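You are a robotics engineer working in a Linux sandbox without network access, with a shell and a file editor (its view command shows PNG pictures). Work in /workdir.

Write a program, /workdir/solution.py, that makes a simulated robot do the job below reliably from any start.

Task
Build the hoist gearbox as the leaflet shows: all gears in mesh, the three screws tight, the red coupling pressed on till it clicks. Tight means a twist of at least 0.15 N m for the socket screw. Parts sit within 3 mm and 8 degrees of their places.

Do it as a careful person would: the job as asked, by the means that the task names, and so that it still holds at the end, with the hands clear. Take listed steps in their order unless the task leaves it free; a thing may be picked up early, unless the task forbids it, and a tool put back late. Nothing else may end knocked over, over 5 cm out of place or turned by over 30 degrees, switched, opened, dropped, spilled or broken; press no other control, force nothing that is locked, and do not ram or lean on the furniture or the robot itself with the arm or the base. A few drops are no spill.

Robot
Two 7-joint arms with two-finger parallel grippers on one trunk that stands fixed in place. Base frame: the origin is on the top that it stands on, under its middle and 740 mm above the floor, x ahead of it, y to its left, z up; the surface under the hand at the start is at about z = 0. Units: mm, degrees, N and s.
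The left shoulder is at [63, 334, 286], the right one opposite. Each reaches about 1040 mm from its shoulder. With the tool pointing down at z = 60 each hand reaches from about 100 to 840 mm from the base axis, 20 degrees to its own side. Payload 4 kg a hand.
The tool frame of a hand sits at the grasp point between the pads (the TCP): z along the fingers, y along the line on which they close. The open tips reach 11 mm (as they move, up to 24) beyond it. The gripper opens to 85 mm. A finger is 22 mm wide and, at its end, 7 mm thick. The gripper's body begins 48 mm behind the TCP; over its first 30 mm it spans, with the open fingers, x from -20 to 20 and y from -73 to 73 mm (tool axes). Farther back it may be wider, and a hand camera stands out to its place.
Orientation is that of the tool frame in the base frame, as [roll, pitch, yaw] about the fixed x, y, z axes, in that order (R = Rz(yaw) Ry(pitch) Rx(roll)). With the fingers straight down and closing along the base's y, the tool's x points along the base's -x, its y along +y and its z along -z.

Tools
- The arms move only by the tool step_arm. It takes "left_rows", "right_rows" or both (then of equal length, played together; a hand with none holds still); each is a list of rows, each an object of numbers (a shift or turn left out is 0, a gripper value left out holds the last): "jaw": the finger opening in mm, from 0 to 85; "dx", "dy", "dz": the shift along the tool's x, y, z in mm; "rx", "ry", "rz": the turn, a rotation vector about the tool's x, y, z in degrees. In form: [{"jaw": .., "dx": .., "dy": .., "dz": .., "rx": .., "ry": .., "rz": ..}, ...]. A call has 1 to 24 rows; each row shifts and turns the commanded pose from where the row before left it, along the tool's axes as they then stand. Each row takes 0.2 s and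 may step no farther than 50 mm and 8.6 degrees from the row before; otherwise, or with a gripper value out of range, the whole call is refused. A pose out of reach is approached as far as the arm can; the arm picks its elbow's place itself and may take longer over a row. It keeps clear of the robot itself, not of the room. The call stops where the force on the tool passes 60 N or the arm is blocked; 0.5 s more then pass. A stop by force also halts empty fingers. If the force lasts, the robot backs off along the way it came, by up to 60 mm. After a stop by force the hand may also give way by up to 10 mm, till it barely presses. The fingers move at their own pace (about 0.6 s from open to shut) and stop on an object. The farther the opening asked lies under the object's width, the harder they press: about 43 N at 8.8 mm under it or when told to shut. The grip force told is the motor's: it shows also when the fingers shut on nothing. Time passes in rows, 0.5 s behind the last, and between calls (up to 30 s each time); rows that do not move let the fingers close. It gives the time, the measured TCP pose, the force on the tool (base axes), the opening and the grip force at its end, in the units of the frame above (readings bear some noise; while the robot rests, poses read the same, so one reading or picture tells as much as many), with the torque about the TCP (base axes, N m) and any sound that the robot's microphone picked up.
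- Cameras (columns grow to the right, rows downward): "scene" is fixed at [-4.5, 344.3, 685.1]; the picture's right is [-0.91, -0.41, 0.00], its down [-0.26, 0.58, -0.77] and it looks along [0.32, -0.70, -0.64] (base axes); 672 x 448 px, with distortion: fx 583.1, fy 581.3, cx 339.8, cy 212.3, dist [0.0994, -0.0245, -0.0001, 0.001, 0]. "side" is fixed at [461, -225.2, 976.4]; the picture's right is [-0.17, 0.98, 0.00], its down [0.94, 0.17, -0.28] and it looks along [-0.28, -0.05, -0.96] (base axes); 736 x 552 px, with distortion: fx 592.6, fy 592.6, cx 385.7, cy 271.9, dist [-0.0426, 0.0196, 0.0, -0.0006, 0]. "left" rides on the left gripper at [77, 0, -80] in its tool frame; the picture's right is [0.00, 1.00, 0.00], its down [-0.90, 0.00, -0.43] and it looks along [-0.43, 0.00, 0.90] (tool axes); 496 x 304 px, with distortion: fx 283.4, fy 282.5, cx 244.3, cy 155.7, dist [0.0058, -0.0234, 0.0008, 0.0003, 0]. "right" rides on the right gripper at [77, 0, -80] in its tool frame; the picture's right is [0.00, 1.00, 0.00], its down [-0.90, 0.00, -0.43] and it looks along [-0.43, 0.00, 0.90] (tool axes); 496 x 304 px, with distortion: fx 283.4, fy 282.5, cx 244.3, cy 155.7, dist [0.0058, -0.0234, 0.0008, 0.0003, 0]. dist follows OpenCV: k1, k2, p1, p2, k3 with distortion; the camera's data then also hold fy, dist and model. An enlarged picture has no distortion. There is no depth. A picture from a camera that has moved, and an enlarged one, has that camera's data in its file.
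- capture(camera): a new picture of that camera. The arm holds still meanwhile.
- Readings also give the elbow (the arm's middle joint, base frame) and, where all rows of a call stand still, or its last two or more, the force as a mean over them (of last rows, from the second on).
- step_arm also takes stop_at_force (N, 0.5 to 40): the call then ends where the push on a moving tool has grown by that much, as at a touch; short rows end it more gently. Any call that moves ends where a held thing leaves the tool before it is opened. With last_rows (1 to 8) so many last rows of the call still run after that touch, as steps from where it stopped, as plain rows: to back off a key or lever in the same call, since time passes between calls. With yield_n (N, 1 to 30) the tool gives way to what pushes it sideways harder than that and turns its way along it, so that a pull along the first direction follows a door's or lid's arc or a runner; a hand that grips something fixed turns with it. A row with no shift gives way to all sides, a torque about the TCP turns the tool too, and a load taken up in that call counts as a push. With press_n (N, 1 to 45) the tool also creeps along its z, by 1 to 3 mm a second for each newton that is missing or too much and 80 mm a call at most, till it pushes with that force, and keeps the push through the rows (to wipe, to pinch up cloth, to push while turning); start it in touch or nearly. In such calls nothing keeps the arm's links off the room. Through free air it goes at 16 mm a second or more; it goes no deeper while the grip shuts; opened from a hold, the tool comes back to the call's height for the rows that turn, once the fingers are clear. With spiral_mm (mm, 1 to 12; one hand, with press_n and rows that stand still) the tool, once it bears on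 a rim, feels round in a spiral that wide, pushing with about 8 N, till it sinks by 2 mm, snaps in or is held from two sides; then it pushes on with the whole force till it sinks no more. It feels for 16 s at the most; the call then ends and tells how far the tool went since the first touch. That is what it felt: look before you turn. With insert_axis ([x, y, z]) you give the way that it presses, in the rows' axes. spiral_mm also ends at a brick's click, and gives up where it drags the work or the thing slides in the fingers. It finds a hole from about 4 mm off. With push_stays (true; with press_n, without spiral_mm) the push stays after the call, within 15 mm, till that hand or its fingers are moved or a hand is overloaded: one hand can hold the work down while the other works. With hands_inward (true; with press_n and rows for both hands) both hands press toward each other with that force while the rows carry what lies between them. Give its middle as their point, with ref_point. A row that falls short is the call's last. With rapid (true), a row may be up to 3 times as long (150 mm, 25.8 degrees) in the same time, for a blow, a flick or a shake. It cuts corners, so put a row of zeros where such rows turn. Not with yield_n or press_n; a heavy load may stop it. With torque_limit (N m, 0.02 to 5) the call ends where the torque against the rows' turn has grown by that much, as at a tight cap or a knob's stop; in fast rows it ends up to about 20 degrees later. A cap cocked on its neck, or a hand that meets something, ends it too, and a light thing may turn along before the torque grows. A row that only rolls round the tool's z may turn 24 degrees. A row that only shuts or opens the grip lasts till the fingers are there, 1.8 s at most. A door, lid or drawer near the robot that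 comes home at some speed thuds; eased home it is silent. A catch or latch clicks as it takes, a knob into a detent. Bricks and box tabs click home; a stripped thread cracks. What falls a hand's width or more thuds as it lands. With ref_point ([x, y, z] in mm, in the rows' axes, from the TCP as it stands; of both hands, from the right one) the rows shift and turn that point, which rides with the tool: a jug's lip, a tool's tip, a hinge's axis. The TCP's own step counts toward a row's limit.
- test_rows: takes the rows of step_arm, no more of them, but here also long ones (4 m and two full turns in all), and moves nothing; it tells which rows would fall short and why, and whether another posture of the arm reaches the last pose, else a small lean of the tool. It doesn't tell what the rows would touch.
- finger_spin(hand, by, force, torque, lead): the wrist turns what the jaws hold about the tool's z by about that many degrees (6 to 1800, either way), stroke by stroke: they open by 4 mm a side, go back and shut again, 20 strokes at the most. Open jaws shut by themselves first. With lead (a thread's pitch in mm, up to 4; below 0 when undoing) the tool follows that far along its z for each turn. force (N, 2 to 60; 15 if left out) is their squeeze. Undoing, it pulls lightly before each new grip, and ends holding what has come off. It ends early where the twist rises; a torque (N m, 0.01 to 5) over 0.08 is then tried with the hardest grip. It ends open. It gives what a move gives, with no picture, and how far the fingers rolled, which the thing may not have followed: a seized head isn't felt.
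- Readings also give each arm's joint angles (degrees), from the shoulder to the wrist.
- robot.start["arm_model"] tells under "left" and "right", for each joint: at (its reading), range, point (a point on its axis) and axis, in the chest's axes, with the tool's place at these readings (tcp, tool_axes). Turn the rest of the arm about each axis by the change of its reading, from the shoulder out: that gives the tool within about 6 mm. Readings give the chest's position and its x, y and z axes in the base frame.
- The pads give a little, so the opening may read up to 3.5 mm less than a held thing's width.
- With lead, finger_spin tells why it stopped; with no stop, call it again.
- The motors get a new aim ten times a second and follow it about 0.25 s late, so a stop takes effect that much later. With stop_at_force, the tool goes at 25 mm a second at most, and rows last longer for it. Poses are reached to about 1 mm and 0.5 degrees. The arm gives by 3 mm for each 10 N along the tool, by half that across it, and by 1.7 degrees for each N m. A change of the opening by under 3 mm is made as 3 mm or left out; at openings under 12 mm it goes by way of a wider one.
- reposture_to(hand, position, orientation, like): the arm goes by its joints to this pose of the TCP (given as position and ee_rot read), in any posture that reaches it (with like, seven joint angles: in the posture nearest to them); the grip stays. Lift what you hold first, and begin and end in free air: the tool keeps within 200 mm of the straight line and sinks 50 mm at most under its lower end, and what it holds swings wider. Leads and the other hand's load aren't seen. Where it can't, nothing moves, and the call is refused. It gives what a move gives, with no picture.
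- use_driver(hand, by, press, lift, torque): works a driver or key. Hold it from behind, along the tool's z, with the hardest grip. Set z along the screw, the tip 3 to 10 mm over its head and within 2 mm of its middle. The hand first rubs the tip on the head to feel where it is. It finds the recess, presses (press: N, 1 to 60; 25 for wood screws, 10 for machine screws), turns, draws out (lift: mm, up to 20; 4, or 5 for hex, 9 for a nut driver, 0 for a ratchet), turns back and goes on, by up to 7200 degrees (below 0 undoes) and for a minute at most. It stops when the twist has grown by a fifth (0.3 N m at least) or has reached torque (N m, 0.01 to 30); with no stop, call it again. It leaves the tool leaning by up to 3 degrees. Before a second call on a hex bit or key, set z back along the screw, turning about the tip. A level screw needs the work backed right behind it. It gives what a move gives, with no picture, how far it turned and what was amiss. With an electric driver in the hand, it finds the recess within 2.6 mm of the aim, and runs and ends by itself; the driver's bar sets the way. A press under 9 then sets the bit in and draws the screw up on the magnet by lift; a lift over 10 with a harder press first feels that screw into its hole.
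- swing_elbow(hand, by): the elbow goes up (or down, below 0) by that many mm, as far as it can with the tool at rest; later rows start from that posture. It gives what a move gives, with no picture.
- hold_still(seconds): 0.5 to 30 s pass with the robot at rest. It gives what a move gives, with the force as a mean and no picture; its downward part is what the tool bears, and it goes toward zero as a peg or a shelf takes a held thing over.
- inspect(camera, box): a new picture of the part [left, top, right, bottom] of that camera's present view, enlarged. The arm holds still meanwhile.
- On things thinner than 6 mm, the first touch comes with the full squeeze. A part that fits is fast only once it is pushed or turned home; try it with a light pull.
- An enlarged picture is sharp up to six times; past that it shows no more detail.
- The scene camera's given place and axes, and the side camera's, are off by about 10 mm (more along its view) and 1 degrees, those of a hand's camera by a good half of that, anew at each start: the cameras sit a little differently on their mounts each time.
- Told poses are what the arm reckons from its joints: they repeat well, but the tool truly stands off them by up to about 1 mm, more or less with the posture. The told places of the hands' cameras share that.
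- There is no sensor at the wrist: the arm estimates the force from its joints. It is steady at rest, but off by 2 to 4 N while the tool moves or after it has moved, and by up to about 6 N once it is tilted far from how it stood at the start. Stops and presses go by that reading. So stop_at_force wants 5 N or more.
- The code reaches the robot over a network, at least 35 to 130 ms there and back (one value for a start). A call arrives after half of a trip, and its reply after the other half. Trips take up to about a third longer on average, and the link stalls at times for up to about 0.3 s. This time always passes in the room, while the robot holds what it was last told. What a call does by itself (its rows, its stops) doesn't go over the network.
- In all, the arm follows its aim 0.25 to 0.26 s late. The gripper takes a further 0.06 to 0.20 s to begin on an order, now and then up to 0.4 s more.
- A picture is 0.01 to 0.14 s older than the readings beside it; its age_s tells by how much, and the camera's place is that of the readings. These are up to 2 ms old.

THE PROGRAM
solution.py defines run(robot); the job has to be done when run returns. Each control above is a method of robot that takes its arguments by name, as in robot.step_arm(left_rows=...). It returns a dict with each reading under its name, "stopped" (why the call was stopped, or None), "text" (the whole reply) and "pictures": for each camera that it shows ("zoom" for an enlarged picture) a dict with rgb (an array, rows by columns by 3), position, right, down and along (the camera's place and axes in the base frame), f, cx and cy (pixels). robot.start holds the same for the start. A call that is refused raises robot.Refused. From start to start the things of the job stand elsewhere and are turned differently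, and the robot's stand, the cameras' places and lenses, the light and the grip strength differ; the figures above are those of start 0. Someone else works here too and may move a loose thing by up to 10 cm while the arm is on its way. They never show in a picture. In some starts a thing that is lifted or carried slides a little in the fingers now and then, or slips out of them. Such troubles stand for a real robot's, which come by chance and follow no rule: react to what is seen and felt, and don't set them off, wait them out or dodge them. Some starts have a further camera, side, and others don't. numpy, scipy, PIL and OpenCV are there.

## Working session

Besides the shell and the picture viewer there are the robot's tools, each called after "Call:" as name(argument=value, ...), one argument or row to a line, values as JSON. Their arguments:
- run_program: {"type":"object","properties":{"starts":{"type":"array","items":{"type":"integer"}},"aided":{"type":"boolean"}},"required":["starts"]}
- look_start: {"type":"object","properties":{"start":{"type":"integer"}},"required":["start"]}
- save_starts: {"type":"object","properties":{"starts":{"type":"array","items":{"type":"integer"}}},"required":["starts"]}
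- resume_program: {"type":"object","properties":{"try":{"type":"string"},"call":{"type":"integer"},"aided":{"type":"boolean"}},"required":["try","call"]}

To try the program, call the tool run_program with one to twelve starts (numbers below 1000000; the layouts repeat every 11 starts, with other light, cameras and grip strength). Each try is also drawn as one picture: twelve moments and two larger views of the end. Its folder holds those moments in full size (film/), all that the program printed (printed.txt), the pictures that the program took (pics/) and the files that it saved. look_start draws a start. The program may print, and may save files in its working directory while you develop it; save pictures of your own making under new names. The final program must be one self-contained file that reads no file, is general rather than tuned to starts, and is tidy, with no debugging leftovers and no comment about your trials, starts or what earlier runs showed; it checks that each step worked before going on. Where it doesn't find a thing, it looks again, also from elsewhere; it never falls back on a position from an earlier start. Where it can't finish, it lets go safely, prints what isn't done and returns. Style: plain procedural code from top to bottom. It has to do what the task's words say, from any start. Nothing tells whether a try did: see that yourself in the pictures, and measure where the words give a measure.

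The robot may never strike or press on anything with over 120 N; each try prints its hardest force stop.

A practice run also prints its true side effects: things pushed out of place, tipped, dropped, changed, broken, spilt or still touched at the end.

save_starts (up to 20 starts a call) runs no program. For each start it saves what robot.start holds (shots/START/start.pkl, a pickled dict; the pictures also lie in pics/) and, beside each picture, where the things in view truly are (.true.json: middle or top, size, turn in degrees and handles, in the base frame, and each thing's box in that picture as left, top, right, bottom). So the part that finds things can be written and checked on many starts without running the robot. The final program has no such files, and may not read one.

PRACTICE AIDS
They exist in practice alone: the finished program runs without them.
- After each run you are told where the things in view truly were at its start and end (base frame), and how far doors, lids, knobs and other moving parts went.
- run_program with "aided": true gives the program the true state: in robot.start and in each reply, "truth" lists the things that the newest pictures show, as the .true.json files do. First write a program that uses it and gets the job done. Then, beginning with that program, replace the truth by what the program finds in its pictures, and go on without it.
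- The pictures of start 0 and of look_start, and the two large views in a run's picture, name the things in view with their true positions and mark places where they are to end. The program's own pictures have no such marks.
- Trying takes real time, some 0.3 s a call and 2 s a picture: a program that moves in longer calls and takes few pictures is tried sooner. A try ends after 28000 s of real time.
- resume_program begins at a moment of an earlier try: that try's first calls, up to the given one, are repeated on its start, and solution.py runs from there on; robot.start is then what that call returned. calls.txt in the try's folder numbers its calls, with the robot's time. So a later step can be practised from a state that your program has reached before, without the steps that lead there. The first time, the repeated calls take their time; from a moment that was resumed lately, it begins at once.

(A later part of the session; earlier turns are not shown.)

```bash
cd /workdir && wc -l src/*.py dev/*.py && cat src/a_shapes.py src/b_motion.py
```

```text
   173 src/a_shapes.py
   225 src/b_motion.py
   226 src/c_vision.py
   175 src/d_survey.py
   259 src/e_handle.py
   206 src/f_steps.py
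    30 dev/ba.py
    39 dev/ba2.py
    13 dev/build.py
     9 dev/ed.py
    43 dev/hooks.py
    75 dev/lib0.py
    15 dev/mont.py
    42 dev/off.py
    26 dev/parts.py
    45 dev/parts2.py
    36 dev/parts3.py
    11 dev/pk.py
    21 dev/prof.py
    13 dev/sum.py
    13 dev/t_all.py
    16 dev/t_play.py
    23 dev/t_round.py
    32 dev/t_screw.py
    28 dev/t_screw2.py
    16 dev/t_steps.py
    37 dev/t_sun.py
     8 dev/t_survey.py
    63 dev/vis0.py
    12 dev/x1.py
    34 dev/x2.py
    24 dev/x3.py
    14 dev/x4.py
    21 dev/x5.py
    10 dev/x6.py
    21 dev/x7.py
    12 dev/x8.py
    28 dev/x9.py
  2094 total
"""Builds the hoist gearbox with the right arm and its hand camera. Units: mm, degrees, N."""
import itertools

import cv2
import numpy as np
from scipy.optimize import least_squares
from scipy.spatial import Delaunay
from scipy.spatial.transform import Rotation

UP = np.array([0.0, 0.0, 1.0])
LEVEL = np.eye(3)
S = {}  # what is known so far: readings, camera correction, housing, parts


class Failed(Exception):
    """A step that cannot be done."""


class Retry(Exception):
    """A try that went wrong and may be made again."""


# ---------------------------------------------------------------- geometry

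def turn(vector):
    return Rotation.from_rotvec(vector, degrees=True).as_matrix()


def turn_of(R):
    return Rotation.from_matrix(R).as_rotvec(degrees=True)


def yawed(angle):
    return turn(UP * angle)


def heading(angle):
    return np.array([np.cos(np.radians(angle)), np.sin(np.radians(angle)), 0.0])


def bearing(v):
    return np.degrees(np.arctan2(v[1], v[0]))


def wrap(angle, period=360.0):
    return (angle + period / 2) % period - period / 2


def flat(v):
    return np.hypot(v[..., 0], v[..., 1])


def joined(outer, inner):
    """A pose given in the frame of another pose, in that one's frame."""
    return outer[0] + outer[1] @ inner[0], outer[1] @ inner[1]


def inverse(pose):
    return -pose[0] @ pose[1], pose[1].T


def unit(v):
    return v / np.linalg.norm(v)


def tilt(R):
    return np.degrees(np.arccos(np.clip(R[2, 2], -1, 1)))


# ---------------------------------------------------------------- shapes of the parts
# An outline is an array of rows [point, tangent] in a part's frame, whose origin is the middle of its foot.

def circle(radius, z, middle=(0, 0, 0)):
    a = np.linspace(0, 2 * np.pi, int(16 + 2 * radius), endpoint=False)
    return np.stack([middle[0] + radius * np.cos(a), middle[1] + radius * np.sin(a), z + 0 * a,
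                     -np.sin(a), np.cos(a), 0 * a], 1)


def line(a, b, count):
    a, b = np.array(a, float), np.array(b, float)
    points = a + (b - a) * (np.arange(count)[:, None] + 0.5) / count
    return np.hstack([points, np.tile((b - a) / np.linalg.norm(b - a), (count, 1))])


def moved(outline, p, R):
    return np.hstack([outline[:, :3] @ R.T + p, outline[:, 3:] @ R.T])


def repeated(outline, count, start=0.0):
    return np.vstack([moved(outline, 0, yawed(start + 360 * i / count)) for i in range(count)])


def chain(corners, z, count):
    return np.vstack([line((*a, z), (*b, z), count) for a, b in zip(corners, corners[1:])])


def teeth(count, z, flank):
    """A gear's top outline; flank lists (radius, half thickness) from a tooth's root to its tip."""
    corners = [(r, -w) for r, w in flank] + flank[::-1]
    corners.append((yawed(360 / count) @ [flank[0][0], -flank[0][1], 0])[:2])
    return repeated(chain(corners, z, 1), count)


def circles(profile, middle=(0, 0, 0)):
    return np.vstack([circle(radius, z, middle) for radius, z in profile])


def posts(circle_radius, start, radius, top):
    return [(*circle_radius * heading(start + angle)[:2], 0, radius, top) for angle in (0, 120, 240)]


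PIN_CIRCLE, SCREW_CIRCLE = 33.75, 82.9
FLOOR, PIN_TOP, BOSS_TOP, LUG_TOP, COUPLING_SEAT, SHAFT_TOP = 16.0, 33.2, 24.0, 32.0, 76.0, 92.2
PIN = circles([(3.8, PIN_TOP), (5.0, 32.0)])
BOSS = circles([(4.05, 23.1), (4.95, BOSS_TOP), (10.2, BOSS_TOP), (11.0, 23.1)], (SCREW_CIRCLE, 0, 0))
LUG = circles([(4.5, 15.1), (5.4, 16.0), (10.2, 16.0), (11.0, 15.2)], (SCREW_CIRCLE, 0, 0))
LIP = circles([(64.1, 21.0), (66.0, 20.8), (71.0, FLOOR)])
DOG = chain([(5.6, -4), (13.6, -4), (13.6, 4), (5.6, 4), (5.6, -4)], 28.6, 4)
GREY = ((-0.25, -0.28, -9), (0.22, 0.2, 9))

# edges: the outline that a picture shows; rounds: cylinders (radius, from z, to z) that hide edges and show side lines.
# solids: rings (x, y, inner radius, outer radius, top) to keep clear of.
# pitch: the turn after which the part looks the same; 360 stands for a round part.
# skin: circles on its surface; tone: limits of their log red/green, green/blue and brightness.
# hint: the score in a wide view that is worth a close look; proof: the agreement needed in that.
# width: between the jaws; grip: the finger tips' height over its foot; press: the opening and height for pushing on it.
KINDS = {
    'housing': dict(
        edges=np.vstack([PIN, repeated(moved(PIN, [PIN_CIRCLE, 0, 0], LEVEL), 3), repeated(BOSS, 3, 60)]), rounds=[],
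        solids=[(0, 0, 0, 71, FLOOR), (0, 0, 62.6, 67, 21), (0, 0, 0, 5, PIN_TOP), *posts(PIN_CIRCLE, 0, 5, PIN_TOP),
                *posts(SCREW_CIRCLE, 60, 11, BOSS_TOP), *posts(83.5, 0, 9, 12.5), *posts(80, 0, 12, 5.5),
                *posts(91.5, 4.3, 6, 5.5), *posts(91.5, -4.3, 6, 5.5)],
        pitch=120, radius=72, height=34, skin=[(50, FLOOR)], tone=((-0.17, -0.19, -9), GREY[1]), hint=0.3, proof=0.5),
    'cover': dict(
        edges=np.vstack([circles([(7.5, 53.3), (8.4, 54.2), (18.2, 54.2), (19.1, 53.3), (70.3, 32)]), repeated(LUG, 3)]),
        rounds=[(19.1, 32.0, 53.3), (70.8, 0.0, 31.2)],
        solids=[(0, 0, 0, 71, 32), (0, 0, 0, 19.1, 54.2), *posts(SCREW_CIRCLE, 0, 11, 16)],
        pitch=120, radius=71, height=54.2, skin=[(45, 32)], tone=((-2, -2, -9), (0.05, -0.05, 9)), hint=0.42, proof=0.45,
        count=1, width=38.2, grip=35, press=(20, 54.2)),
    'ring': dict(
        edges=np.vstack([teeth(42, 18, [(55.74, 2.75), (53.07, 1.72), (50.6, 0.84)]), circle(62.25, 18)]), rounds=[],
        solids=[(0, 0, 50.6, 62.3, 18)],
        pitch=360 / 42, radius=62.3, height=18, skin=[(59, 18)], tone=GREY, hint=0.33, proof=0.5,
        count=1, width=12.4, grip=6.5),
    'planet': dict(
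        edges=np.vstack([teeth(15, 16, [(15.75, 2.0), (18.4, 1.75), (21.1, 0.72)]), circle(8.15, 16)]), rounds=[],
        solids=[(0, 0, 0, 21.1, 16)],
        pitch=24, radius=21.1, height=16, skin=[(12, 16)], tone=GREY, hint=0.42, proof=0.5,
        count=3, width=41.9, grip=8, press=(19, 16)),
    'coupling': dict(
        edges=np.vstack([circles([(14.6, 21.1), (15.0, 20.4), (15.0, 0.7)]), repeated(DOG, 3)]),
        rounds=[(15.0, 0.7, 20.4)], solids=[(0, 0, 0, 15, 29)],
        pitch=120, radius=15, height=29, skin=[(11, 21)], tone=((0.35, -9, -9), (9, 0.4, 9)), hint=0.35, proof=0.4,
        count=1, width=30, grip=5, press=(0, 29)),
    'sun': dict(
        edges=np.vstack([teeth(12, 16, [(12.04, 2.0), (14.75, 1.73), (17.3, 0.74)]),
                         circles([(5.8, 76.2), (7.0, 75.0), (10.3, 24.2), (11.5, 22.9)])]),
        rounds=[(7.0, 24.2, 75.0), (11.5, 16.0, 22.9)], solids=[(0, 0, 0, 17.3, 24), (0, 0, 0, 7, 76.2)],
        pitch=30, radius=17.3, height=76.2, skin=[(4, 76), (7, 50), (12, 16)], tone=GREY, hint=0.3, proof=0.5,
        count=1, width=14, grip=25, press=(26, 16)),
    'screw': dict(
        edges=circles([(6.25, 24.0), (3.7, 24.1), (6.5, 16.2)]), rounds=[(6.5, 16.2, 23.6), (3.9, 9.0, 16.0)],
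        solids=[(0, 0, 0, 6.5, 24)],
        pitch=360, radius=6.5, height=24, skin=[(5, 24), (6, 20)], tone=((-0.3, -0.35, -9), (0.4, 0.45, 0)),
        hint=0.6, proof=0.5, count=3, width=13, grip=17.5),
    'bush': dict(
        edges=circles([(8.0, 15.4), (7.15, 16.3), (6.1, 16.3), (5.25, 15.4), (8.0, 0.8)]), rounds=[(8.0, 0.8, 15.4)],
        solids=[(0, 0, 0, 8, 16.3)],
        pitch=360, radius=8, height=16.3, skin=[(6.6, 16.3), (8, 10), (8, 5)], tone=((0.02, 0.12, -1), (0.6, 2, 1)),
        hint=0.52, proof=0.5, count=4, width=16, grip=4.5, press=(11, 16.3)),
}


# ---------------------------------------------------------------- the hand and the room round it
# side: the bearing of the hand camera from the tool. lean: the tool's tilt about the jaws' closing line,
# above 0 with the camera on top. A part is a dict of its kind, position p and axes R.

WRIST_LENGTH, ELBOW_FOLD = 309.0, 250.0  # TCP to wrist; the least distance of wrist and shoulder


def hand_axes(side, lean=0.0):
    return yawed(side) @ turn([0, -lean, 0]) @ np.diag([1.0, -1.0, -1.0])


def side_of(R):
    return bearing(R[:, 1]) + 90


def tool(hand='right'):
    reading = S['reading']
    return (np.array(reading[hand + '_position'], float),
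            Rotation.from_euler('xyz', reading[hand + '_ee_rot'], degrees=True).as_matrix())


def finger_tip(opening):
    """How far the finger tips reach beyond the TCP."""
    return 24.0 - 57 + np.sqrt(57 ** 2 - (opening / 2 - 5.5) ** 2)


def azimuth(p):
    return bearing(p - S['shoulder'])


def twist_of(p, R):
    """About the angle of the arm's last joint in this pose."""
    return wrap(side_of(R) - azimuth(p))


def wrist_room(p, R):
    """How much farther the wrist is from the shoulder than the folded elbow allows."""
    return np.linalg.norm(p - WRIST_LENGTH * R[:, 2] - S['shoulder']) - ELBOW_FOLD


def box_points(spans, spacing):
    """Points along the edges of a box."""
    grid = np.stack(np.meshgrid(*(np.linspace(a, b, int(abs(b - a) / spacing) + 2) for a, b in spans)), -1).reshape(-1, 3)
    return grid[np.isclose(grid[:, :, None], spans).any(2).sum(1) >= 2]


def hand_points(narrow, wide):
    """Points on the hand, in the tool frame, that take in the fingers from the one opening to the other."""
    tip, inner, outer = finger_tip(narrow), narrow / 2, wide / 2
    finger = np.vstack([box_points([(-11, 11), (inner, outer + 7.5), (tip - 11, tip)], 5),
                        box_points([(-11, 11), (inner, outer + 13.5), (tip - 36, tip - 11)], 9),
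                        box_points([(-20, 20), (inner, outer + 31), (-78, tip - 36)], 14)])
    return np.vstack([finger, finger * [1, -1, 1], box_points([(-20, 20), (-20, 20), (-55, -48)], 7),
                      box_points([(-56, 40), (-40, 40), (-170, -55)], 16),
                      box_points([(40, 102), (-22, 22), (-112, -76)], 12)])


def part_points(kind):
    """Points round a part's foot, in its own frame."""
    return np.vstack([circle(outer, 0, (x, y, 0))[::3, :3] for x, y, _, outer, _ in KINDS[kind]['solids']])


def solids(without=None, doubt=0.0):
    """The known things as upright rings (x, y, inner radius, outer radius, top), the arm's own column first.
    Loose parts are widened by the doubt, since someone may have moved them."""
    rings = [(*S['shoulder'][:2], 0, 52, 300)]
    for part in S['parts']:
        if part is not without:
            for x, y, inner, outer, top in KINDS[part['kind']]['solids']:
                middle = part['p'] + part['R'] @ [x, y, top]
                extra = 0 if part['home'] else doubt
                rings.append((*middle[:2], inner - extra, outer + extra, middle[2]))
    return np.array(rings)


def clearances(points, rings):
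    """Each point's distance from the rings."""
    r = flat(points[:, None, :2] - rings[:, :2])
    sideways = np.maximum(r - rings[:, 3], np.where(rings[:, 2] > 0, rings[:, 2] - r, -np.inf))
    return np.maximum(sideways, points[:, 2:] - rings[:, 4]).min(1)


def hand_clearance(points, rings):
    """The hand's distance from the rings, and from the leaflet that leans back behind the farthest part."""
    return min(clearances(points, rings).min(), (S['far edge'] + 0.5 * points[:, 2] - points[:, 0]).min())


# ---------------------------------------------------------------- moving the arm

def rows_along(start, poses):
    """Rows that lead through the poses, in the steps that the arm takes. Also gives the pose where they end."""
    rows, (p, R) = [], start
    for p_next, R_next in poses:
        shift, rotation = np.round(R.T @ (p_next - p), 1), np.round(turn_of(R.T @ R_next), 2)
        rows.append(dict(zip(('dx', 'dy', 'dz', 'rx', 'ry', 'rz'), map(float, np.r_[shift, rotation]))))
        p, R = p + R @ shift, R @ turn(rotation)
    return rows, (p, R)


def between(start, end, step, angle=8.0):
    (p0, R0), (p1, R1) = start, end
    rotation = turn_of(R1 @ R0.T)
    count = max(1, int(np.ceil(max(np.linalg.norm(p1 - p0) / step, np.linalg.norm(rotation) / angle))))
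    return [(p0 + (p1 - p0) * t, turn(rotation * t) @ R0) for t in np.arange(1, count + 1) / count]


def play(robot, poses, jaws=(), **options):
    """Runs the right hand through the poses. Gives why it was stopped, or None."""
    for first in range(0, len(poses), 24):
        rows, end = rows_along(S['aim'], poses[first:first + 24])
        for row, jaw in zip(rows, jaws[first:]):
            if jaw is not None:
                row['jaw'] = float(jaw)
        reading = S['reading'] = robot.step_arm(right_rows=rows, **options)
        S['aim'] = tool() if reading['stopped'] or 'press_n' in options else end
        S['clicked'] |= 'snap' in reading['text'] or 'click' in reading['text']
        note_reply(reading, options)  #dbg
        if S['held'] and reading['right_opening'] < KINDS[S['held']['kind']]['width'] - 5:
            raise Retry('it slipped out of the fingers')
        if reading['stopped']:
            return reading['stopped']
    return None


def move(robot, p, R=None, step=25.0, **options):
    return play(robot, between(S['aim'], (p, S['aim'][1] if R is None else R), step), **options)


def rise(robot, height, step=15.0):
    return move(robot, S['aim'][0] + height * UP, step=step)


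def set_jaws(robot, opening):
    play(robot, [S['aim']], [opening])
    return S['reading']['right_opening']


def swing(start, end, step):
    """Poses that lead round the arm's base, so that neither the elbow nor the last joint meets its limit."""
    ends = np.array([np.r_[flat(p - S['shoulder']), azimuth(p), p[2], twist_of(p, R), turn_of(hand_axes(side_of(R)).T @ R)]
                     for p, R in (start, end)])
    last_joint = S['reading']['right_joint angles'][6]
    ends[0, 3] = last_joint + wrap(ends[0, 3] - last_joint)
    span = ends[1] - ends[0]
    length = np.linalg.norm([span[0], np.radians(span[1]) * ends[:, 0].max(), span[2]])
    count = max(1, int(np.ceil(max(length / step, np.linalg.norm([span[1] + span[3], *span[4:]]) / 7.5))))
    poses = [start]
    for t in np.arange(1, count) / count:
        radius, around, z, twist, *tilted = ends[0] + span * t
        p, R = S['shoulder'] * [1, 1, 0] + radius * heading(around) + z * UP, hand_axes(around + twist) @ turn(tilted)
        while wrist_room(p, R) < 3:
            p = p + 2 * heading(around)
        poses += between(poses[-1], (p, R), 48, 8.4)
    return (poses + between(poses[-1], end, 48, 8.4))[1:]


def cross(robot, p, R, jaws=None):
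    """Goes up as far as the things on the way make it needful, and across until the hand is over the pose."""
    held, (p0, R0), opening = S['held'], S['aim'], S['reading']['right_opening']
    hand = hand_points(*sorted([opening, opening if jaws is None else jaws]))
    load = part_points(held['kind']) @ held['in hand'][1].T + held['in hand'][0] if held else hand[:1]
    rings, step = solids(held, 100)[1:], 26 if held else 45
    for height in np.arange(min(p0[2], p[2]), 330, 6):
        start, end = (np.r_[p0[:2], max(p0[2], height)], R0), (np.r_[p[:2], max(p[2], height)], R)
        clouds = (np.vstack([hand, load]) @ Rq.T + q for q, Rq in [start] + swing(start, end, 15))
        if all(cloud[:, 2].min() > 22 and (not len(rings) or clearances(cloud, rings).min() > 8) for cloud in clouds):
            break
    up = between(S['aim'], start, step / 2)
    check_arrival(play(robot, up + swing(start, end, step), [None] * len(up) + [jaws]), end[0])


def come_down(robot, p, R):
    if S['aim'][0][2] > p[2] + 0.5:
        check_arrival(move(robot, p, R, 5, stop_at_force=14), p)
    if np.linalg.norm(tool()[0] - p) > 2 and not S['held']:
        S['aim'] = tool()
        move(robot, p, R)


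def check_arrival(stopped, p):
    if stopped or np.linalg.norm(tool()[0] - p) > 8:
        S['stale'] = True
        raise Retry(f'the hand did not get to its place ({stopped})')


def travel(robot, p, R, jaws=None):
    cross(robot, p, R, jaws)
    come_down(robot, p, R)


def settle(robot, p, R, point, within):
    """Comes down to the pose, and anew until this point of the tool frame is measured near enough to its place."""
    R_aim, wanted, lags = R @ tool()[1].T @ S['aim'][1], p + R @ point, []
    for _ in range(5):
        lags.append(S['aim'][0] - tool()[0] + (S['aim'][1] - tool()[1]) @ point)
        p_aim = wanted + np.mean(lags[1:] or lags, 0) - R_aim @ point
        play(robot, between(S['aim'], (p_aim + 6 * UP, R_aim), 12) + [(p_aim + z * UP, R_aim) for z in (6, 3, 0)])
        if flat(wanted - tool()[0] - tool()[1] @ point) < within:
            return


def mind_elbow(robot, limit=50):
    """Brings the elbow back over the arm, high up and aside, if it has wandered off."""
    if abs(S['reading']['right_joint angles'][2]) > limit and not S['held']:
        p, R = S['shoulder'] * [1, 1, 0] + 330 * heading(-45) + 300 * UP, hand_axes(-45, 12)
        travel(robot, p, R)
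        S['reading'] = robot.reposture_to(hand='right', position=p.tolist(), like=[-45, -5, 0, 114, 0, 59, 0],
                                          orientation=Rotation.from_matrix(R).as_euler('xyz', degrees=True).tolist())
        note_reply(S['reading'], 'reposture')  #dbg
        S['aim'] = tool()


def park_left_arm(robot):
    p, R = tool('left')
    shoulder = np.array(robot.start['arm_model']['left']['point'][0]) * [1, 1, 0]
    around = bearing(p - shoulder)
    poses = [(p, R)]
    for t in np.linspace(0.25, 1, 4):
        goal = shoulder + 330 * heading(around + (30 - around) * t) + 390 * UP
        poses += between(poses[-1], (goal, yawed((30 - around) * t) @ R), 45)
    rows, _ = rows_along(poses[0], poses[1:])
    for first in range(0, len(rows), 24):
        S['reading'] = robot.step_arm(left_rows=rows[first:first + 24])
```

```bash
cd /workdir && cat src/c_vision.py src/d_survey.py
```

```text
# ---------------------------------------------------------------- seeing
# A view is an enlarged picture of the hand camera with its corrected place (eye) and axes.

def place_camera(view):
    view['eye'] = view['told_eye'] + view['told_axes'] @ S['mount'][:3]
    view['axes'] = view['told_axes'] @ turn(S['mount'][3:])


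def project(view, points):
    d = (points - view['eye']) @ view['axes']
    return d[..., :2] / np.maximum(d[..., 2:], 1.0) * view['f'] + view['centre']


def pixels_per_mm(view, p):
    return view['f'] / max((p - view['eye']) @ view['axes'][:, 2], 50.0)


def sample(image, uv):
    uv = np.clip(uv, -9000, 9000).astype(np.float32)
    return cv2.remap(image, uv[..., 0], uv[..., 1], cv2.INTER_LINEAR)


def look(robot, point=None, radius=None):
    """A view of the ball round the point, or else of all that the hand camera sees."""
    p, R = tool()
    lens = S['lens']
    size = np.array(lens['size'], float)
    box = np.r_[0, 0, size]
    if point is not None:
        wide = dict(lens, told_eye=p + R @ lens['offset'], told_axes=R @ lens['axes'])
        place_camera(wide)
        half = size * np.clip(radius * pixels_per_mm(wide, point) / size[1], 1 / 12, 1 / 2)
        middle = np.clip(project(wide, point), half, size - half)
        box = np.r_[middle - half, middle + half]
    picture = robot.inspect(camera='right', box=[int(round(b)) for b in box])['pictures']['zoom']
    view = dict(rgb=np.asarray(picture['rgb']), f=picture['f'], centre=np.array([picture['cx'], picture['cy']]),
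                told_eye=np.array(picture['position'], float), told_axes=camera_axes(picture),
                tool=(p, R), opening=S['reading']['right_opening'])
    prepare(view)
    return view


def camera_axes(picture):
    return Rotation.from_matrix(np.stack([picture['right'], picture['down'], picture['along']], 1)).as_matrix()


def prepare(view):
    """Adds the corrected camera, the picture's gradients and the mask of what the fingers leave free."""
    place_camera(view)
    view['image'] = np.sqrt(view['rgb'].astype(np.float32) / 255 + 0.01)
    view['gradient'] = np.dstack(gradients(view['image'], max(0.8, view['f'] / 1000)))
    free = np.ones(view['rgb'].shape[:2], np.uint8)
    (p, R), half, tip = view['tool'], view['opening'] / 2, finger_tip(view['opening'])
    for sign, (thick, low, high) in itertools.product((-1, 1), ((8, 0.5, -38), (14, -12, -38), (40, -34, -55))):
        corners = np.array(list(itertools.product((-11.5, 11.5), (sign * half, sign * (half + thick)),
                                                  (tip + low, tip + high))))
        cv2.fillConvexPoly(free, cv2.convexHull(project(view, corners @ R.T + p).round().astype(np.int32)), 0)
    view['free'] = cv2.erode(free, np.ones((5, 5)), borderValue=0).astype(np.float32)


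def gradients(image, blur):
    smooth = cv2.GaussianBlur(image, (0, 0), blur)
    return cv2.Sobel(smooth, -1, 1, 0) / 8, cv2.Sobel(smooth, -1, 0, 1) / 8


def visible_edges(view, shape, p, R):
    """The shape's outline in the base frame, with its cylinders' side lines and without what they hide."""
    eye = R.T @ (view['eye'] - p)
    outline = [shape['edges']]
    for radius, low, high in shape['rounds']:
        if flat(eye) > 1.5 * radius and high - low > 7:
            for sign in (-1, 1):
                foot = radius * heading(bearing(eye) + sign * np.degrees(np.arccos(radius / flat(eye))))
                outline.append(line(foot + low * UP, foot + high * UP, int(3 + (high - low) / 3)))
    outline = np.vstack(outline)
    rays = eye - outline[:, :3]
    shown = np.ones(len(outline), bool)
    for radius, low, high in shape['rounds']:
        limits = np.sort((np.array([[low + 0.05], [high - 0.05]]) - outline[:, 2]) / rays[:, 2], 0).clip(0, 1)
        nearest = np.clip(-(outline[:, :2] * rays[:, :2]).sum(1) / flat(rays) ** 2, *limits)
        shown &= (limits[1] <= limits[0]) | (flat(outline[:, :3] + nearest[:, None] * rays) > radius - 0.1)
    return moved(outline[shown], p, R)


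def scan(view, outline, p, R, span, res, yaws):
    """Scores the outline (part frame) at each yaw, shifted in steps of res up to span in the part's own plane."""
    pad = int(flat(outline).max() / res) + 2
    half = int(span / res) + pad
    size = (2 * half + 1,) * 2
    image = cv2.GaussianBlur(view['image'], (0, 0), max(0.1, 0.4 * res * pixels_per_mm(view, p)))
    lens = np.array([[view['f'], 0, view['centre'][0]], [0, view['f'], view['centre'][1]], [0, 0, 1]])
    scores = np.zeros((len(yaws), *size), np.float32)
    layers = np.round(outline[:, 2] / (2 * res))
    for layer in np.unique(layers):
        part = outline[layers == layer]
        corner = p + R @ [-half * res, -half * res, part[:, 2].mean()] - view['eye']
        plane = lens @ view['axes'].T @ np.stack([R[:, 0] * res, R[:, 1] * res, corner], 1)
        warped, free = (cv2.warpPerspective(im, plane, size, flags=cv2.INTER_LINEAR | cv2.WARP_INVERSE_MAP)
                        for im in (image, view['free']))
        gx, gy = gradients(warped, 0.6)
        weight = cv2.erode(free, np.ones((3, 3))) / ((gx * gx + gy * gy).sum(2) + 0.02 ** 2)
        fields = (gx * gx - gy * gy).sum(2) * weight, (2 * gx * gy).sum(2) * weight
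        for score, yaw in zip(scores, yaws):
            turned = moved(part, 0, yawed(yaw))
            columns, rows = np.round(turned[:, :2].T / res + pad).astype(int)
            for field, wanted in zip(fields, (turned[:, 4] ** 2 - turned[:, 3] ** 2, -2 * turned[:, 3] * turned[:, 4])):
                kernel = np.zeros((2 * pad + 1,) * 2, np.float32)
                np.add.at(kernel, (rows, columns), wanted)
                score += cv2.filter2D(field, -1, kernel, borderType=cv2.BORDER_CONSTANT)
    return scores[:, pad:-pad, pad:-pad] / len(outline)


def search(view, outline, p, R, span, res, yaws, count=1, apart=10.0):
    """The best few poses of a scan, each as (score, position, axes)."""
    scores = scan(view, outline, p, R, span, res, yaws)
    best, middle = scores.max(0), scores.shape[1] // 2
    found = []
    for _ in range(count):
        row, column = np.unravel_index(best.argmax(), best.shape)
        found.append((best[row, column], p + R @ [(column - middle) * res, (row - middle) * res, 0],
                      R @ yawed(yaws[scores[:, row, column].argmax()])))
        cv2.circle(best, (int(column), int(row)), int(apart / res), -1, -1)
    return found


def match(view, outline, reach):
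    """Looks across each outline point, up to reach mm, for an edge that runs along it."""
    uv = project(view, outline[:, :3])
    along = project(view, outline[:, :3] + 0.1 * outline[:, 3:]) - uv
    normal = along[:, ::-1] * [1, -1] / (np.linalg.norm(along, axis=1, keepdims=True) + 1e-9)
    limit = max(1.2, reach * pixels_per_mm(view, outline[:, :3].mean(0)))
    offsets = np.linspace(-limit, limit, 25)
    g = sample(view['gradient'], uv[:, None] + offsets[:, None] * normal[:, None])
    across = np.linalg.norm(g[..., :3] * normal[:, :1, None] + g[..., 3:] * normal[:, 1:, None], axis=2)
    peaks = (across[:, 1:-1] >= across[:, :-2]) & (across[:, 1:-1] > across[:, 2:])
    peaks &= across[:, 1:-1] > np.maximum(0.008, 0.88 * np.linalg.norm(g, axis=2)[:, 1:-1])
    merit = peaks * np.sqrt(across[:, 1:-1]) * np.exp(-(offsets[1:-1] / limit) ** 2)
    shown = sample(view['free'], uv[None])[0] > 0.5
    hit = shown & (merit.max(1) > 0)
    return shown, hit, uv + offsets[1:-1][merit.argmax(1), None] * normal, normal


def misfit(view, points, targets, normals):
    """The points' distances in pixels from their edges, and how these change with the points."""
    uv = project(view, points)
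    depth = (points - view['eye']) @ view['axes'][:, 2:]
    slope = np.c_[normals * view['f'], -(normals * (uv - view['centre'])).sum(1)] / depth
    return ((uv - targets) * normals).sum(1), slope @ view['axes'].T


def robust_step(errors, jacobian, drift, slack, width):
    """A Gauss-Newton step with outliers weighted down; slack says how far each unknown may drift."""
    weights = 1 / (1 + (errors / width) ** 2)
    stiffness = 1 / (np.asarray(slack, float) + 1e-4) ** 2
    return -np.linalg.solve((jacobian.T * weights) @ jacobian + np.diag(stiffness),
                            jacobian.T @ (weights * errors) + stiffness * drift)


def fit(views, shape, p, R, slack, reaches=(1.2, 0.7, 0.45, 0.3)):
    """Refines a pose on the views' edges; slack is for shifts along and turns about the base axes."""
    p0, R0 = p, R
    for reach in reaches:
        pairs = []
        for view in views:
            outline = visible_edges(view, shape, p, R)
            _, hit, targets, normals = match(view, outline, reach)
            pairs.append((view, (outline[hit, :3] - p) @ R, targets[hit], normals[hit]))
        width = max(0.5, 0.4 * reach * pixels_per_mm(views[0], p))
        for _ in range(4):
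            errors, jacobian = [], []
            for view, points, targets, normals in pairs:
                error, slope = misfit(view, points @ R.T + p, targets, normals)
                errors.append(error)
                jacobian.append(np.c_[slope, np.radians(np.cross(points @ R.T, slope))])
            step = robust_step(np.concatenate(errors), np.vstack(jacobian), np.r_[p - p0, turn_of(R @ R0.T)],
                               slack, width)
            p, R = p + step[:3], turn(step[3:]) @ R
    return agreement(views, shape, p, R), p, R


def agreement(views, shape, p, R, least=0.5):
    """The share of the shape's edges that the views bear out; it is low too if less than the least share shows."""
    hits = shown = total = 0
    for view in views:
        outline = visible_edges(view, shape, p, R)
        in_view, hit, _, _ = match(view, outline, 0.25)
        hits, shown, total = hits + hit.sum(), shown + in_view.sum(), total + len(outline)
    return hits / max(shown, least * total)


def yaws_of(shape, res, sway=180.0):
    if shape['pitch'] == 360:
        return [0.0]
    half = min(shape['pitch'] / 2, sway)
    count = int(np.ceil(np.radians(2 * half) * flat(shape['edges']).max() / (1.5 * res)))
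    return np.linspace(-half, half, count, endpoint=False)


def locate(view, shape, p, R, span, slack=(9, 9, 0.3, 0, 0, 9), shifts=(0,), sway=180.0):
    """Finds a shape within span and sway of a pose, which may also be off by one of the shifts.
    Gives the agreement and the pose."""
    res = max(0.3, 1.1 / pixels_per_mm(view, p), shape['radius'] / 70)
    outline = moved(visible_edges(view, shape, p, R), -p @ R, R.T)
    _, p, R = max((search(view, outline, p + shift, R, span, res, yaws_of(shape, res, sway))[0] for shift in shifts),
                  key=lambda found: found[0])
    slack = np.multiply(slack, [1, 1, 1, 1, 1, shape['pitch'] < 360])
    return fit([view], shape, p, R, slack, np.array([2, 1.3, 1, 0.6]) * max(res, 0.45))


def along_sight(p, distances):
    """Shifts along the hand camera's line of sight to the point."""
    sight = p - tool()[0] - tool()[1] @ S['lens']['offset']
    return np.outer(distances, sight / np.linalg.norm(sight))


def tone_fits(view, shape, p, R):
    """Whether a part at this pose would be in plain view, and the picture has its colour there."""
    uv = project(view, circles(shape['skin'])[:, :3] @ R.T + p)[None]
    shown = sample(view['free'], uv)[0] > 0.5
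    if shown.mean() < 0.7:
        return False
    red, green, blue = np.median(sample(view['rgb'], uv)[0][shown], 0) + 2
    tone = np.log([red / green, green / blue, green / np.median(view['rgb'][..., 1])])
    return np.all((tone > shape['tone'][0]) & (tone < shape['tone'][1]))


# ---------------------------------------------------------------- finding the things

def get_ready(robot):
    S.clear()
    S.update(reading=robot.start, mount=np.zeros(6), parts=[], held=None, clicked=False, stale=False)
    S['shoulder'] = np.array(robot.start['arm_model']['right']['point'][0]) * [1, 1, 0] + robot.start['chest position']
    S['aim'] = p, R = tool()
    picture = robot.start['pictures']['right']
    S['lens'] = dict(f=picture['f'], centre=np.array([picture['cx'], picture['cy']]), size=picture['rgb'].shape[1::-1],
                     offset=R.T @ (picture['position'] - p), axes=R.T @ camera_axes(picture))
    park_left_arm(robot)
    mind_elbow(robot, -1)


def lookouts(shift=0):
    """Poses from which the hand camera sees the table round the right arm."""
    return [(S['shoulder'] * [1, 1, 0] + radius * heading(around + shift) + z * UP, hand_axes(around + shift, lean))
            for radius, z, lean, arounds in ((360, 240, 12, (-45, -5, 35, 70)), (190, 190, 0, (95, 45, -10, -65)))
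            for around in arounds]


def hints(view, kind, z=0.0):
    """Poses in a wide view at which a part of this kind may stand at the height z, the likeliest first."""
    shape = KINDS[kind]
    outline = np.vstack([shape['edges'], LIP]) if kind == 'housing' else shape['edges']
    ray = view['axes'][:, 2]
    middle = view['eye'] + ray * (z - view['eye'][2]) / ray[2]
    res = max(1.0, shape['radius'] / 35)
    found = search(view, outline, middle, LEVEL, 0.8 * view['eye'][2], res, yaws_of(shape, 1.5 * res),
                   8 if shape['radius'] < 25 else 2, shape['radius'])
    return [(p, R) for score, p, R in found if score > shape['hint'] and tone_fits(view, shape, p, R)]


def close_look(robot, kind, p, span):
    shape = KINDS[kind]
    return look(robot, p + shape['height'] / 2 * UP, max(flat(shape['edges']).max(), 0.55 * shape['height']) + span + 4)


def examine(robot, kind, p, R, span, **options):
    """Takes a close look for a part near the pose. Gives its pose and the view, or None."""
    view = close_look(robot, kind, p, span)
    share, p, R = locate(view, KINDS[kind], p, R, span, **options)
    note('examine', kind, view['n'], share, p, bearing(R[:, 0]), tone_fits(view, KINDS[kind], p, R))  #dbg
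    return (p, R, view) if share > KINDS[kind]['proof'] else None


def find_housing(robot):
    for p, R in lookouts()[1:] + lookouts(-18):
        travel(robot, p, R, 85)
        for hint in hints(look(robot), 'housing'):
            seen = examine(robot, 'housing', *hint, 6, slack=(9, 9, 9, 1, 1, 9), sway=8,
                           shifts=along_sight(hint[0], (-15, -5, 5, 15)))
            if seen:
                S['housing'] = dict(kind='housing', p=seen[0] * [1, 1, 0], R=yawed(bearing(seen[1][:, 0])), home=True)
                S['parts'].append(S['housing'])
                return
    raise Failed('the housing was not found')


def calibrate(robot):
    """Corrects the hand camera's place, and the housing's, from views of the housing from several sides."""
    housing, views, marks = S['housing'], [], []
    keys = np.array([(x, y, top) for x, y, _, _, top in KINDS['housing']['solids'] if top > 22])

    def errors(x):
        S['mount'] = x[:6]
        points = keys @ (yawed(x[8]) @ housing['R']).T + housing['p'] + [x[6], x[7], 0]
        rows = [x[:6] / [30, 30, 30, 4, 4, 4]]
        for view, mark in zip(views, marks):
            place_camera(view)
            rows.append((project(view, points) - mark).ravel() / pixels_per_mm(view, housing['p']))
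        return np.concatenate(rows)

    for twist, lean, distance, aside in ((0, 0, 150, 0), (0, 0, 110, 45), (100, 0, 110, 0), (50, -25, 120, 0),
                                         (-50, 15, 110, 0), (-100, 0, 110, 0), (0, 0, 110, -45), (0, 0, 90, 0)):
        middle = housing['p'] + BOSS_TOP * UP
        R = hand_axes(azimuth(middle) + twist, lean)
        travel(robot, middle - distance * R[:, 2] + aside * R[:, 1], R)
        view = look(robot, middle, 100)
        share, p, R = locate(view, KINDS['housing'], housing['p'], housing['R'], 25, (9, 9, 9, 1, 1, 9),
                             along_sight(middle, (-4, 0, 4) if views else range(-20, 21, 4)), 4.5)
        if share > KINDS['housing']['proof']:
            views.append(view)
            marks.append(project(view, keys @ R.T + p))
            x = least_squares(errors, np.r_[S['mount'], 0, 0, 0], loss='soft_l1', f_scale=0.5).x
            misses = errors(x)[6:]
            housing.update(p=housing['p'] + [x[6], x[7], 0], R=yawed(x[8]) @ housing['R'])
    if len(views) < 5 or np.median(np.abs(misses)) > 0.6:
        raise Failed('the hand camera could not be calibrated on the housing')
    note('calibrated', len(views), S['mount'], housing['p'], bearing(housing['R'][:, 0]), np.sqrt((misses ** 2).mean()))  #dbg


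def parts_of(kind, home=None):
    return [part for part in S['parts'] if part['kind'] == kind and home in (None, part['home'])]


def missing_kinds():
    return [kind for kind, shape in KINDS.items() if len(parts_of(kind)) < shape.get('count', 0)]


def middle_of(kind, p, R):
    return p + R[:, 2] * KINDS[kind]['height'] / 2


def is_new(view, kind, p, R):
    """Whether a part at this pose would be neither inside a known thing nor in line with a known part of its kind."""
    middle = middle_of(kind, p, R)
    sight = unit(middle - view['eye'])
    apart = [np.linalg.norm(np.cross(middle_of(kind, part['p'], part['R']) - middle, sight)) for part in parts_of(kind)]
    return (kind in missing_kinds() and min(apart, default=np.inf) > KINDS[kind]['radius'] + 5
            and clearances(part_points(kind) * 0.5 @ R.T + p + 6 * UP, solids()).min() > 0)


def look_round(robot, heights):
    """Adds the missing parts that show from where the hand is, standing at about one of these heights."""
    view = look(robot)
    for kind, z in itertools.product(missing_kinds(), heights):
        for p, R in hints(view, kind, z + 10 * (kind == 'screw')):
            if is_new(view, kind, p, R):
                seen = examine(robot, kind, p, R, 5, sway=max(8, 400 / KINDS[kind]['radius']),
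                               shifts=along_sight(p, (-6, 0, 6) if z else (0,)))
                if seen and tone_fits(seen[2], KINDS[kind], *seen[:2]):
                    S['parts'].append(dict(kind=kind, p=seen[0], R=seen[1], view=seen[2], home=False))


def survey(robot, heights=(0,), first=()):
    for p, R in [*first, *lookouts()[::-1], *lookouts(-18)]:
        if missing_kinds():
            mind_elbow(robot)
            travel(robot, p, R, 85)
            look_round(robot, heights)


def survey_again(robot):
    """Finds all loose parts anew, since one has been moved or has fallen."""
    here = np.r_[tool()[0][:2], 200], hand_axes(azimuth(tool()[0]))
    travel(robot, *here, 85)
    S['parts'] = [part for part in S['parts'] if part['home']]
    for heights in ((0,), (16, 32)):
        survey(robot, heights, [here])
    S['stale'] = False


def measure(robot, part):
    """Finds the height and tilt of a part that may have fallen anywhere, with a second view from another side."""
    shape, first = KINDS[part['kind']], part.pop('view')
    middle = middle_of(part['kind'], part['p'], part['R'])
    sight = unit(middle - first['eye'])
    poses = [(middle + z * UP, hand_axes(azimuth(middle) + twist)) for z in range(110, 290, 30) for twist in (0, -80, 80)]
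    p, R = min((pose for pose in poses if wrist_room(*pose) > 6),
               key=lambda pose: pose[0][2] / 1000 + unit(middle - pose[0] - pose[1] @ S['lens']['offset']) @ sight)
    travel(robot, p, R, 85)
    view = close_look(robot, part['kind'], part['p'], 10)
    _, p, R = locate(view, shape, part['p'], part['R'], 3, shifts=np.outer(np.arange(-24, 25, 4), sight), sway=12)
    rays = np.stack([sight, unit(view['eye'] - middle_of(part['kind'], p, R))], 1)
    p = part['p'] + sight * np.linalg.lstsq(rays, p - part['p'], rcond=None)[0][0]
    share, p, R = fit([first, view], shape, p, R, (9, 9, 9, 2, 2, 9 * (shape['pitch'] < 360)))
    note('measured', part['kind'], view['n'], share, p, tilt(R))  #dbg
    if share < shape['proof']:
        raise Retry('it is not where it seemed to be')
    part['p'], part['R'] = p, R if tilt(R) > 5 else yawed(bearing(R[:, 0]))
    for level in (0, 10) if part['kind'] == 'screw' else (0,):
        if abs(p[2] - level) < 2.5:
            p[2] = level


def mark_table():
    """Notes how far the table is sure to be bare, from where the parts stand."""
    points = np.vstack([part_points(part['kind']) @ part['R'].T + part['p'] for part in S['parts']])
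    for part in S['parts']:
        part.pop('view', None)
    S['table'] = Delaunay(points[:, :2])
    S['far edge'] = max(part['p'][0] + KINDS[part['kind']]['radius'] for part in S['parts'])
```

```bash
cd /workdir && cat src/e_handle.py
```

```text
# ---------------------------------------------------------------- handling the parts

JAW_ROOM = 8.0  # how much wider than a part the jaws open
GIVE = 0.36  # mm that the arm gives for each N
RING_WALL, SCREW_ASIDE = 56.07, 6.5  # where the pads' middle goes: from the ring's axis; beside a screw's


def pose_of(part):
    return part['p'], part['R']


def held_pose():
    return joined(tool(), S['held']['in hand'])


def tool_for(p, R):
    """The tool's pose that puts the held part at this pose."""
    return joined((p, R), inverse(S['held']['in hand']))


def best_pose(poses, part, room=JAW_ROOM, least=0.5, opening=None):
    """Of these tool poses the one that is in reach and has most room, with the least lean and twist; or None."""
    opening = KINDS[part['kind']]['width'] if opening is None else opening
    hand, rings = hand_points(opening, opening + room), solids(part)
    best, best_merit = None, -np.inf
    for p, R in poses:
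        cost = abs(twist_of(p, R)) / 60 + tilt(-R) / 5
        if wrist_room(p, R) > 6 and abs(twist_of(p, R)) < 130 and 6 - cost > best_merit:
            gap = hand_clearance(hand @ R.T + p, rings)
            if gap > least and min(gap, 6) - cost > best_merit:
                best, best_merit = (p, R), min(gap, 6) - cost
    return best


def grips(part, leans=(0,), shifts=((0, 0),)):
    """The tool poses in which the part can be gripped: gears on a tooth, the cover with two lugs in view.
    The shifts move the pads aside and up."""
    kind, shape = part['kind'], KINDS[part['kind']]
    first, step = {'ring': (90, shape['pitch']), 'planet': (90, 12), 'cover': (60, 120)}.get(kind, (0, 10))
    offsets = {'ring': [(0, RING_WALL), (0, -RING_WALL)], 'screw': [(SCREW_ASIDE, 0)]}.get(kind, [(0, 0)])
    sides = bearing(part['R'][:, 0]) + first + np.arange(0, 359, step)
    for lean, side, (x, y), (aside, up) in itertools.product(leans, sides, offsets, shifts):
        R, slant = hand_axes(side, lean), 11 * np.sin(np.radians(lean))
        height = up + abs(slant) + (3 if lean and shape['grip'] < 10 else shape['grip'])
        yield part['p'] + yawed(side) @ [x + aside + 0.8 * slant, y, height] - finger_tip(shape['width']) * R[:, 2], R


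def pick(robot, part, grip, room=JAW_ROOM):
    """Looks at the part once more, grips it and lifts it a little."""
    shape = KINDS[part['kind']]
    on_part = joined(inverse(pose_of(part)), grip)
    above = shape['height'] - shape['grip']
    travel(robot, grip[0] + (above + 24) * UP, grip[1], shape['width'] + room)
    seen = examine(robot, part['kind'], *pose_of(part), 6, sway=12)
    if not seen:
        raise Retry('it is no longer where it was')
    pose = part['p'], part['R'] = seen[:2]
    p, R = joined(pose, on_part)
    settle(robot, p + (above + 4) * UP, R, inverse(on_part)[0], 0.8)
    if move(robot, S['aim'][0] + (p[2] - tool()[0][2]) * UP, step=5, stop_at_force=9):
        rise(robot, above)
        raise Retry('the fingers met something')
    before = tool()  #dbg
    opening = set_jaws(robot, 0)
    note('grip', part['kind'], 'lean', tilt(-R), 'twist', twist_of(p, R), 'off', (before[0] - p) @ R, (tool()[0] - p) @ R, opening)  #dbg
    if not shape['width'] - 4 < opening < shape['width'] + 1.5:
        set_jaws(robot, shape['width'] + room)
        rise(robot, above)
        raise Retry('the grip missed')
    offset, axes = joined(inverse(tool()), pose)
    offset[1] = inverse(on_part)[0][1]
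    part['in hand'], part['from'], S['held'] = (offset, axes), tool(), part
    rise(robot, 12, 5)


def let_go(robot, room=JAW_ROOM):
    part, shape = S['held'], KINDS[S['held']['kind']]
    part['p'], part['R'] = held_pose()
    S['held'] = None
    set_jaws(robot, shape['width'] + room)
    rise(robot, shape['height'] - shape['grip'] + 24, 10)


def grip_holds(robot):
    """Measures how the held part sits in the fingers. Gives False if it has slid in them."""
    part, shape, (p, R) = S['held'], KINDS[S['held']['kind']], held_pose()
    view = close_look(robot, part['kind'], p, 3)
    _, p_seen, R_seen = locate(view, shape, p, R, 3, (9, 9, 0.02 if shape['radius'] < 10 else 0.2, 0.2, 0.2, 9), sway=12)
    share = agreement([view], shape, p_seen, R_seen, 0.15)
    note('in hand', part['kind'], view['n'], share, (p_seen - p) @ tool()[1], turn_of(R_seen @ R.T) @ tool()[1])  #dbg
    if share < 0.52 or np.linalg.norm(p_seen - p) > 1.9:
        return False
    part['in hand'] = joined(inverse(tool()), (p_seen, R_seen))
    return True


def put_back(robot):
    """Returns the held part to where it stood, minding that it may hang lower in the fingers now."""
    part, shape, (p, R) = S['held'], KINDS[S['held']['kind']], S['held']['from']
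    slide = shape['height'] - shape['grip']
    part['in hand'] = joined(inverse(tool()), (held_pose()[0] - slide * UP, held_pose()[1]))
    travel(robot, p + (slide + 22) * UP, R)
    settle(robot, p + (slide + 16) * UP, R, np.zeros(3), 0.4)
    push(robot, slide + 17, 8)
    let_go(robot)


def push(robot, depth, force):
    """Goes down by the depth, or until the push has grown to the force, and eases off. Gives whether it was stopped."""
    if force > 40:
        rise(robot, -3 - GIVE * (force - 30), 2.5)
    stopped = move(robot, S['aim'][0] - depth * UP, step=2.5, stop_at_force=force if force <= 40 else 30)
    note('push', force, bool(stopped), held_pose()[0] if S['held'] else tool()[0], S['reading']['right_wrist_force'])  #dbg
    if tool()[0][2] - S['aim'][0][2] > 1.5:
        rise(robot, tool()[0][2] - S['aim'][0][2] - 0.5)
    return bool(stopped)


def foot_height():
    return held_pose()[0][2]


def free_spots(part):
    """Places among the known things, in reach of an upright hand, the roomiest and nearest first."""
    spots = np.array([S['shoulder'] * [1, 1, 0] + radius * heading(around)
                      for radius in range(270, 380, 8) for around in np.arange(-90, 110, 1.5)])
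    spots = spots[S['table'].find_simplex(spots[:, :2]) >= 0]
    rings = solids(part)
    rings[:, 2], rings[:, 4] = 0, 300
    room = clearances(spots, rings) - KINDS[part['kind']]['radius']
    return spots[np.argsort(0.02 * flat(spots - part['p']) - np.minimum(room, 30))[:200:5]]


def set_down(robot):
    """Stands the held part on a free place of the table."""
    part = S['held']
    for spot in free_spots(part):
        pose = best_pose([tool_for(spot, yawed(yaw)) for yaw in range(0, 360, 10)], part, least=3)
        if pose:
            travel(robot, pose[0] + 25 * UP, pose[1])
            push(robot, foot_height() + 1.5, 8)
            if foot_height() > 3.5 and grip_holds(robot):
                raise Retry('something is in the way')
            let_go(robot)
            part['p'][2], part['R'] = 0, yawed(bearing(part['R'][:, 0]))
            return
    raise Failed('there is no free place on the table')


def move_out(robot, parts):
    """Moves one of these parts to a free place, with whatever grip there is room for."""
    leans = (0, -10, 10, -20, 20, -28, 28, -36, 36, 44)
    for shifts, room in (([(0, 0)], JAW_ROOM), ([(0, 3), (-6, 0), (6, 0), (-6, 3), (6, 3)], JAW_ROOM - 3)):
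        for part in parts:
            if 'view' in part:
                measure(robot, part)
            grip = best_pose(grips(part, leans, shifts), part, room)
            if grip:
                pick(robot, part, grip, room)
                set_down(robot)
                return True
    return False


def take(robot, kind):
    """Takes a loose part of this kind in an upright grip. One that stands too near the arm or another is moved first."""
    if S['stale'] or not parts_of(kind, False):
        survey_again(robot)
    for _ in range(5):
        mind_elbow(robot)
        loose = sorted(parts_of(kind, False), key=lambda part: -flat(part['p'] - S['shoulder']) - 100 * part['p'][2])
        if not loose:
            raise Retry('none was found')
        part = next((part for part in loose if best_pose(grips(part), part)), None)
        if 'view' in (part or loose[0]):
            measure(robot, part or loose[0])
        elif part:
            pick(robot, part, best_pose(grips(part), part))
            return part
        elif not move_out(robot, loose[:1]):
            reach = KINDS[kind]['radius'] + 40
            if not move_out(robot, [other for other in S['parts'] if not other['home'] and other['kind'] != 'screw'
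                                    and flat(other['p'] - loose[0]['p']) < KINDS[other['kind']]['radius'] + reach]):
                break
    raise Failed('there is no room to grip it')


def bring_over(robot, seat, yaws, entry, release):
    """Carries the held part over its seat, with its foot just above entry. release is its height when let go."""
    part = S['held']
    pose = best_pose([tool_for(np.r_[seat[:2], release], yawed(yaw)) for yaw in yaws], part, 5, -1)
    if not pose:
        raise Failed('the hand has no room at its place')
    goal = np.r_[seat[:2], entry + 3], joined(pose, part['in hand'])[1]
    cross(robot, tool_for(*goal)[0] + 6 * UP, pose[1])
    if not grip_holds(robot):
        raise Retry('it has slid in the fingers')
    come_down(robot, tool_for(*goal)[0] + 6 * UP, pose[1])
    settle(robot, *tool_for(*goal), part['in hand'][0], 0.35)
    note('over', held_pose()[0] - goal[0], turn_of(held_pose()[1] @ goal[1].T))  #dbg
    return goal


def wiggle(robot, goal, size, twist, force):
    """Circles and twists the held part about its goal under a steady push."""
    p = np.r_[goal[0][:2], foot_height()]
    poses = [(p + size * heading(60 * i), yawed(twist * np.sin(i * np.pi / 4)) @ goal[1]) for i in range(15)]
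    play(robot, [tool_for(*pose) for pose in poses + [(p, goal[1])]], press_n=force)
    note('wiggle', size, held_pose()[0], S['reading']['right_wrist_force'])  #dbg


def work_in(robot, goal, bite, release, twist, force):
    """Lowers the held part to release: gently, feeling for the way in, and with the force once it is below bite."""
    push(robot, foot_height() - release + 0.6, 8)
    for size in (0.5, 1.0, 1.5, 2.0, 3.0):
        if foot_height() > bite:
            wiggle(robot, goal, size, size * twist, 7)
            push(robot, foot_height() - release + 0.6, 8)
    if release + 1.2 < foot_height() <= bite:
        push(robot, foot_height() - release + GIVE * force, force)
    return foot_height() <= bite


def height_over_seat(robot, part, seat):
    """Looks how far a part that was let go stands over its seat. Gives None if it is not there."""
    shape = KINDS[part['kind']]
    view = close_look(robot, part['kind'], seat + 4 * UP, 6)
    _, p, R = locate(view, shape, seat, yawed(bearing(part['R'][:, 0])), 1.5, (9, 9, 0.3, 0, 0, 9),
                     np.outer(np.arange(0, 19, 2), UP), max(4, 260 / shape['radius']))
    ray = p + shape['edges'][:, 2].mean() * UP - view['eye']
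    p = p + ray * ((seat - p)[:2] @ ray[:2]) / flat(ray) ** 2
    leans, slack = ((-2.5, 0, 2.5), 9) if part['kind'] == 'sun' else ((0,), 0.2)
    share, p, R = max((fit([view], shape, p, turn([x, y, 0]) @ R, (0.05, 0.05, 9, slack, slack, 9 * (shape['pitch'] < 360)),
                           (1.8, 1.2, 0.7, 0.45, 0.3)[part['kind'] != 'sun':]) for x in leans for y in leans),
                      key=lambda found: found[0])
    note('seated', part['kind'], view['n'], share, p - seat, turn_of(R))  #dbg
    if share < shape['proof'] or flat(p - seat) > 2:
        return None
    part['p'], part['R'] = p, R
    return p[2] - seat[2]


def press_down(robot, part, seat, force):
    """Pushes on the part's top with the finger tips. Gives the height over its seat at which it then stands."""
    (opening, level), above = KINDS[part['kind']]['press'], part['p'][2] - seat[2]
    home = seat + (level + finger_tip(opening)) * UP
    pose = best_pose([(home, hand_axes(side)) for side in range(0, 360, 10)], part, 0, -1, opening)
    if not pose:
        raise Retry('the fingers have no room to press on it')
    travel(robot, home + (above + 12) * UP, pose[1], opening)
    settle(robot, home + (above + 3) * UP, pose[1], np.zeros(3), 0.7)
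    push(robot, above + 4 + GIVE * min(force, 40), force)
    height = tool()[0][2] - home[2]
    note('pressed', part['kind'], height)  #dbg
    rise(robot, KINDS[part['kind']]['height'] - level + 25)
    part['p'] = seat + max(height, 0) * UP
    return height
```

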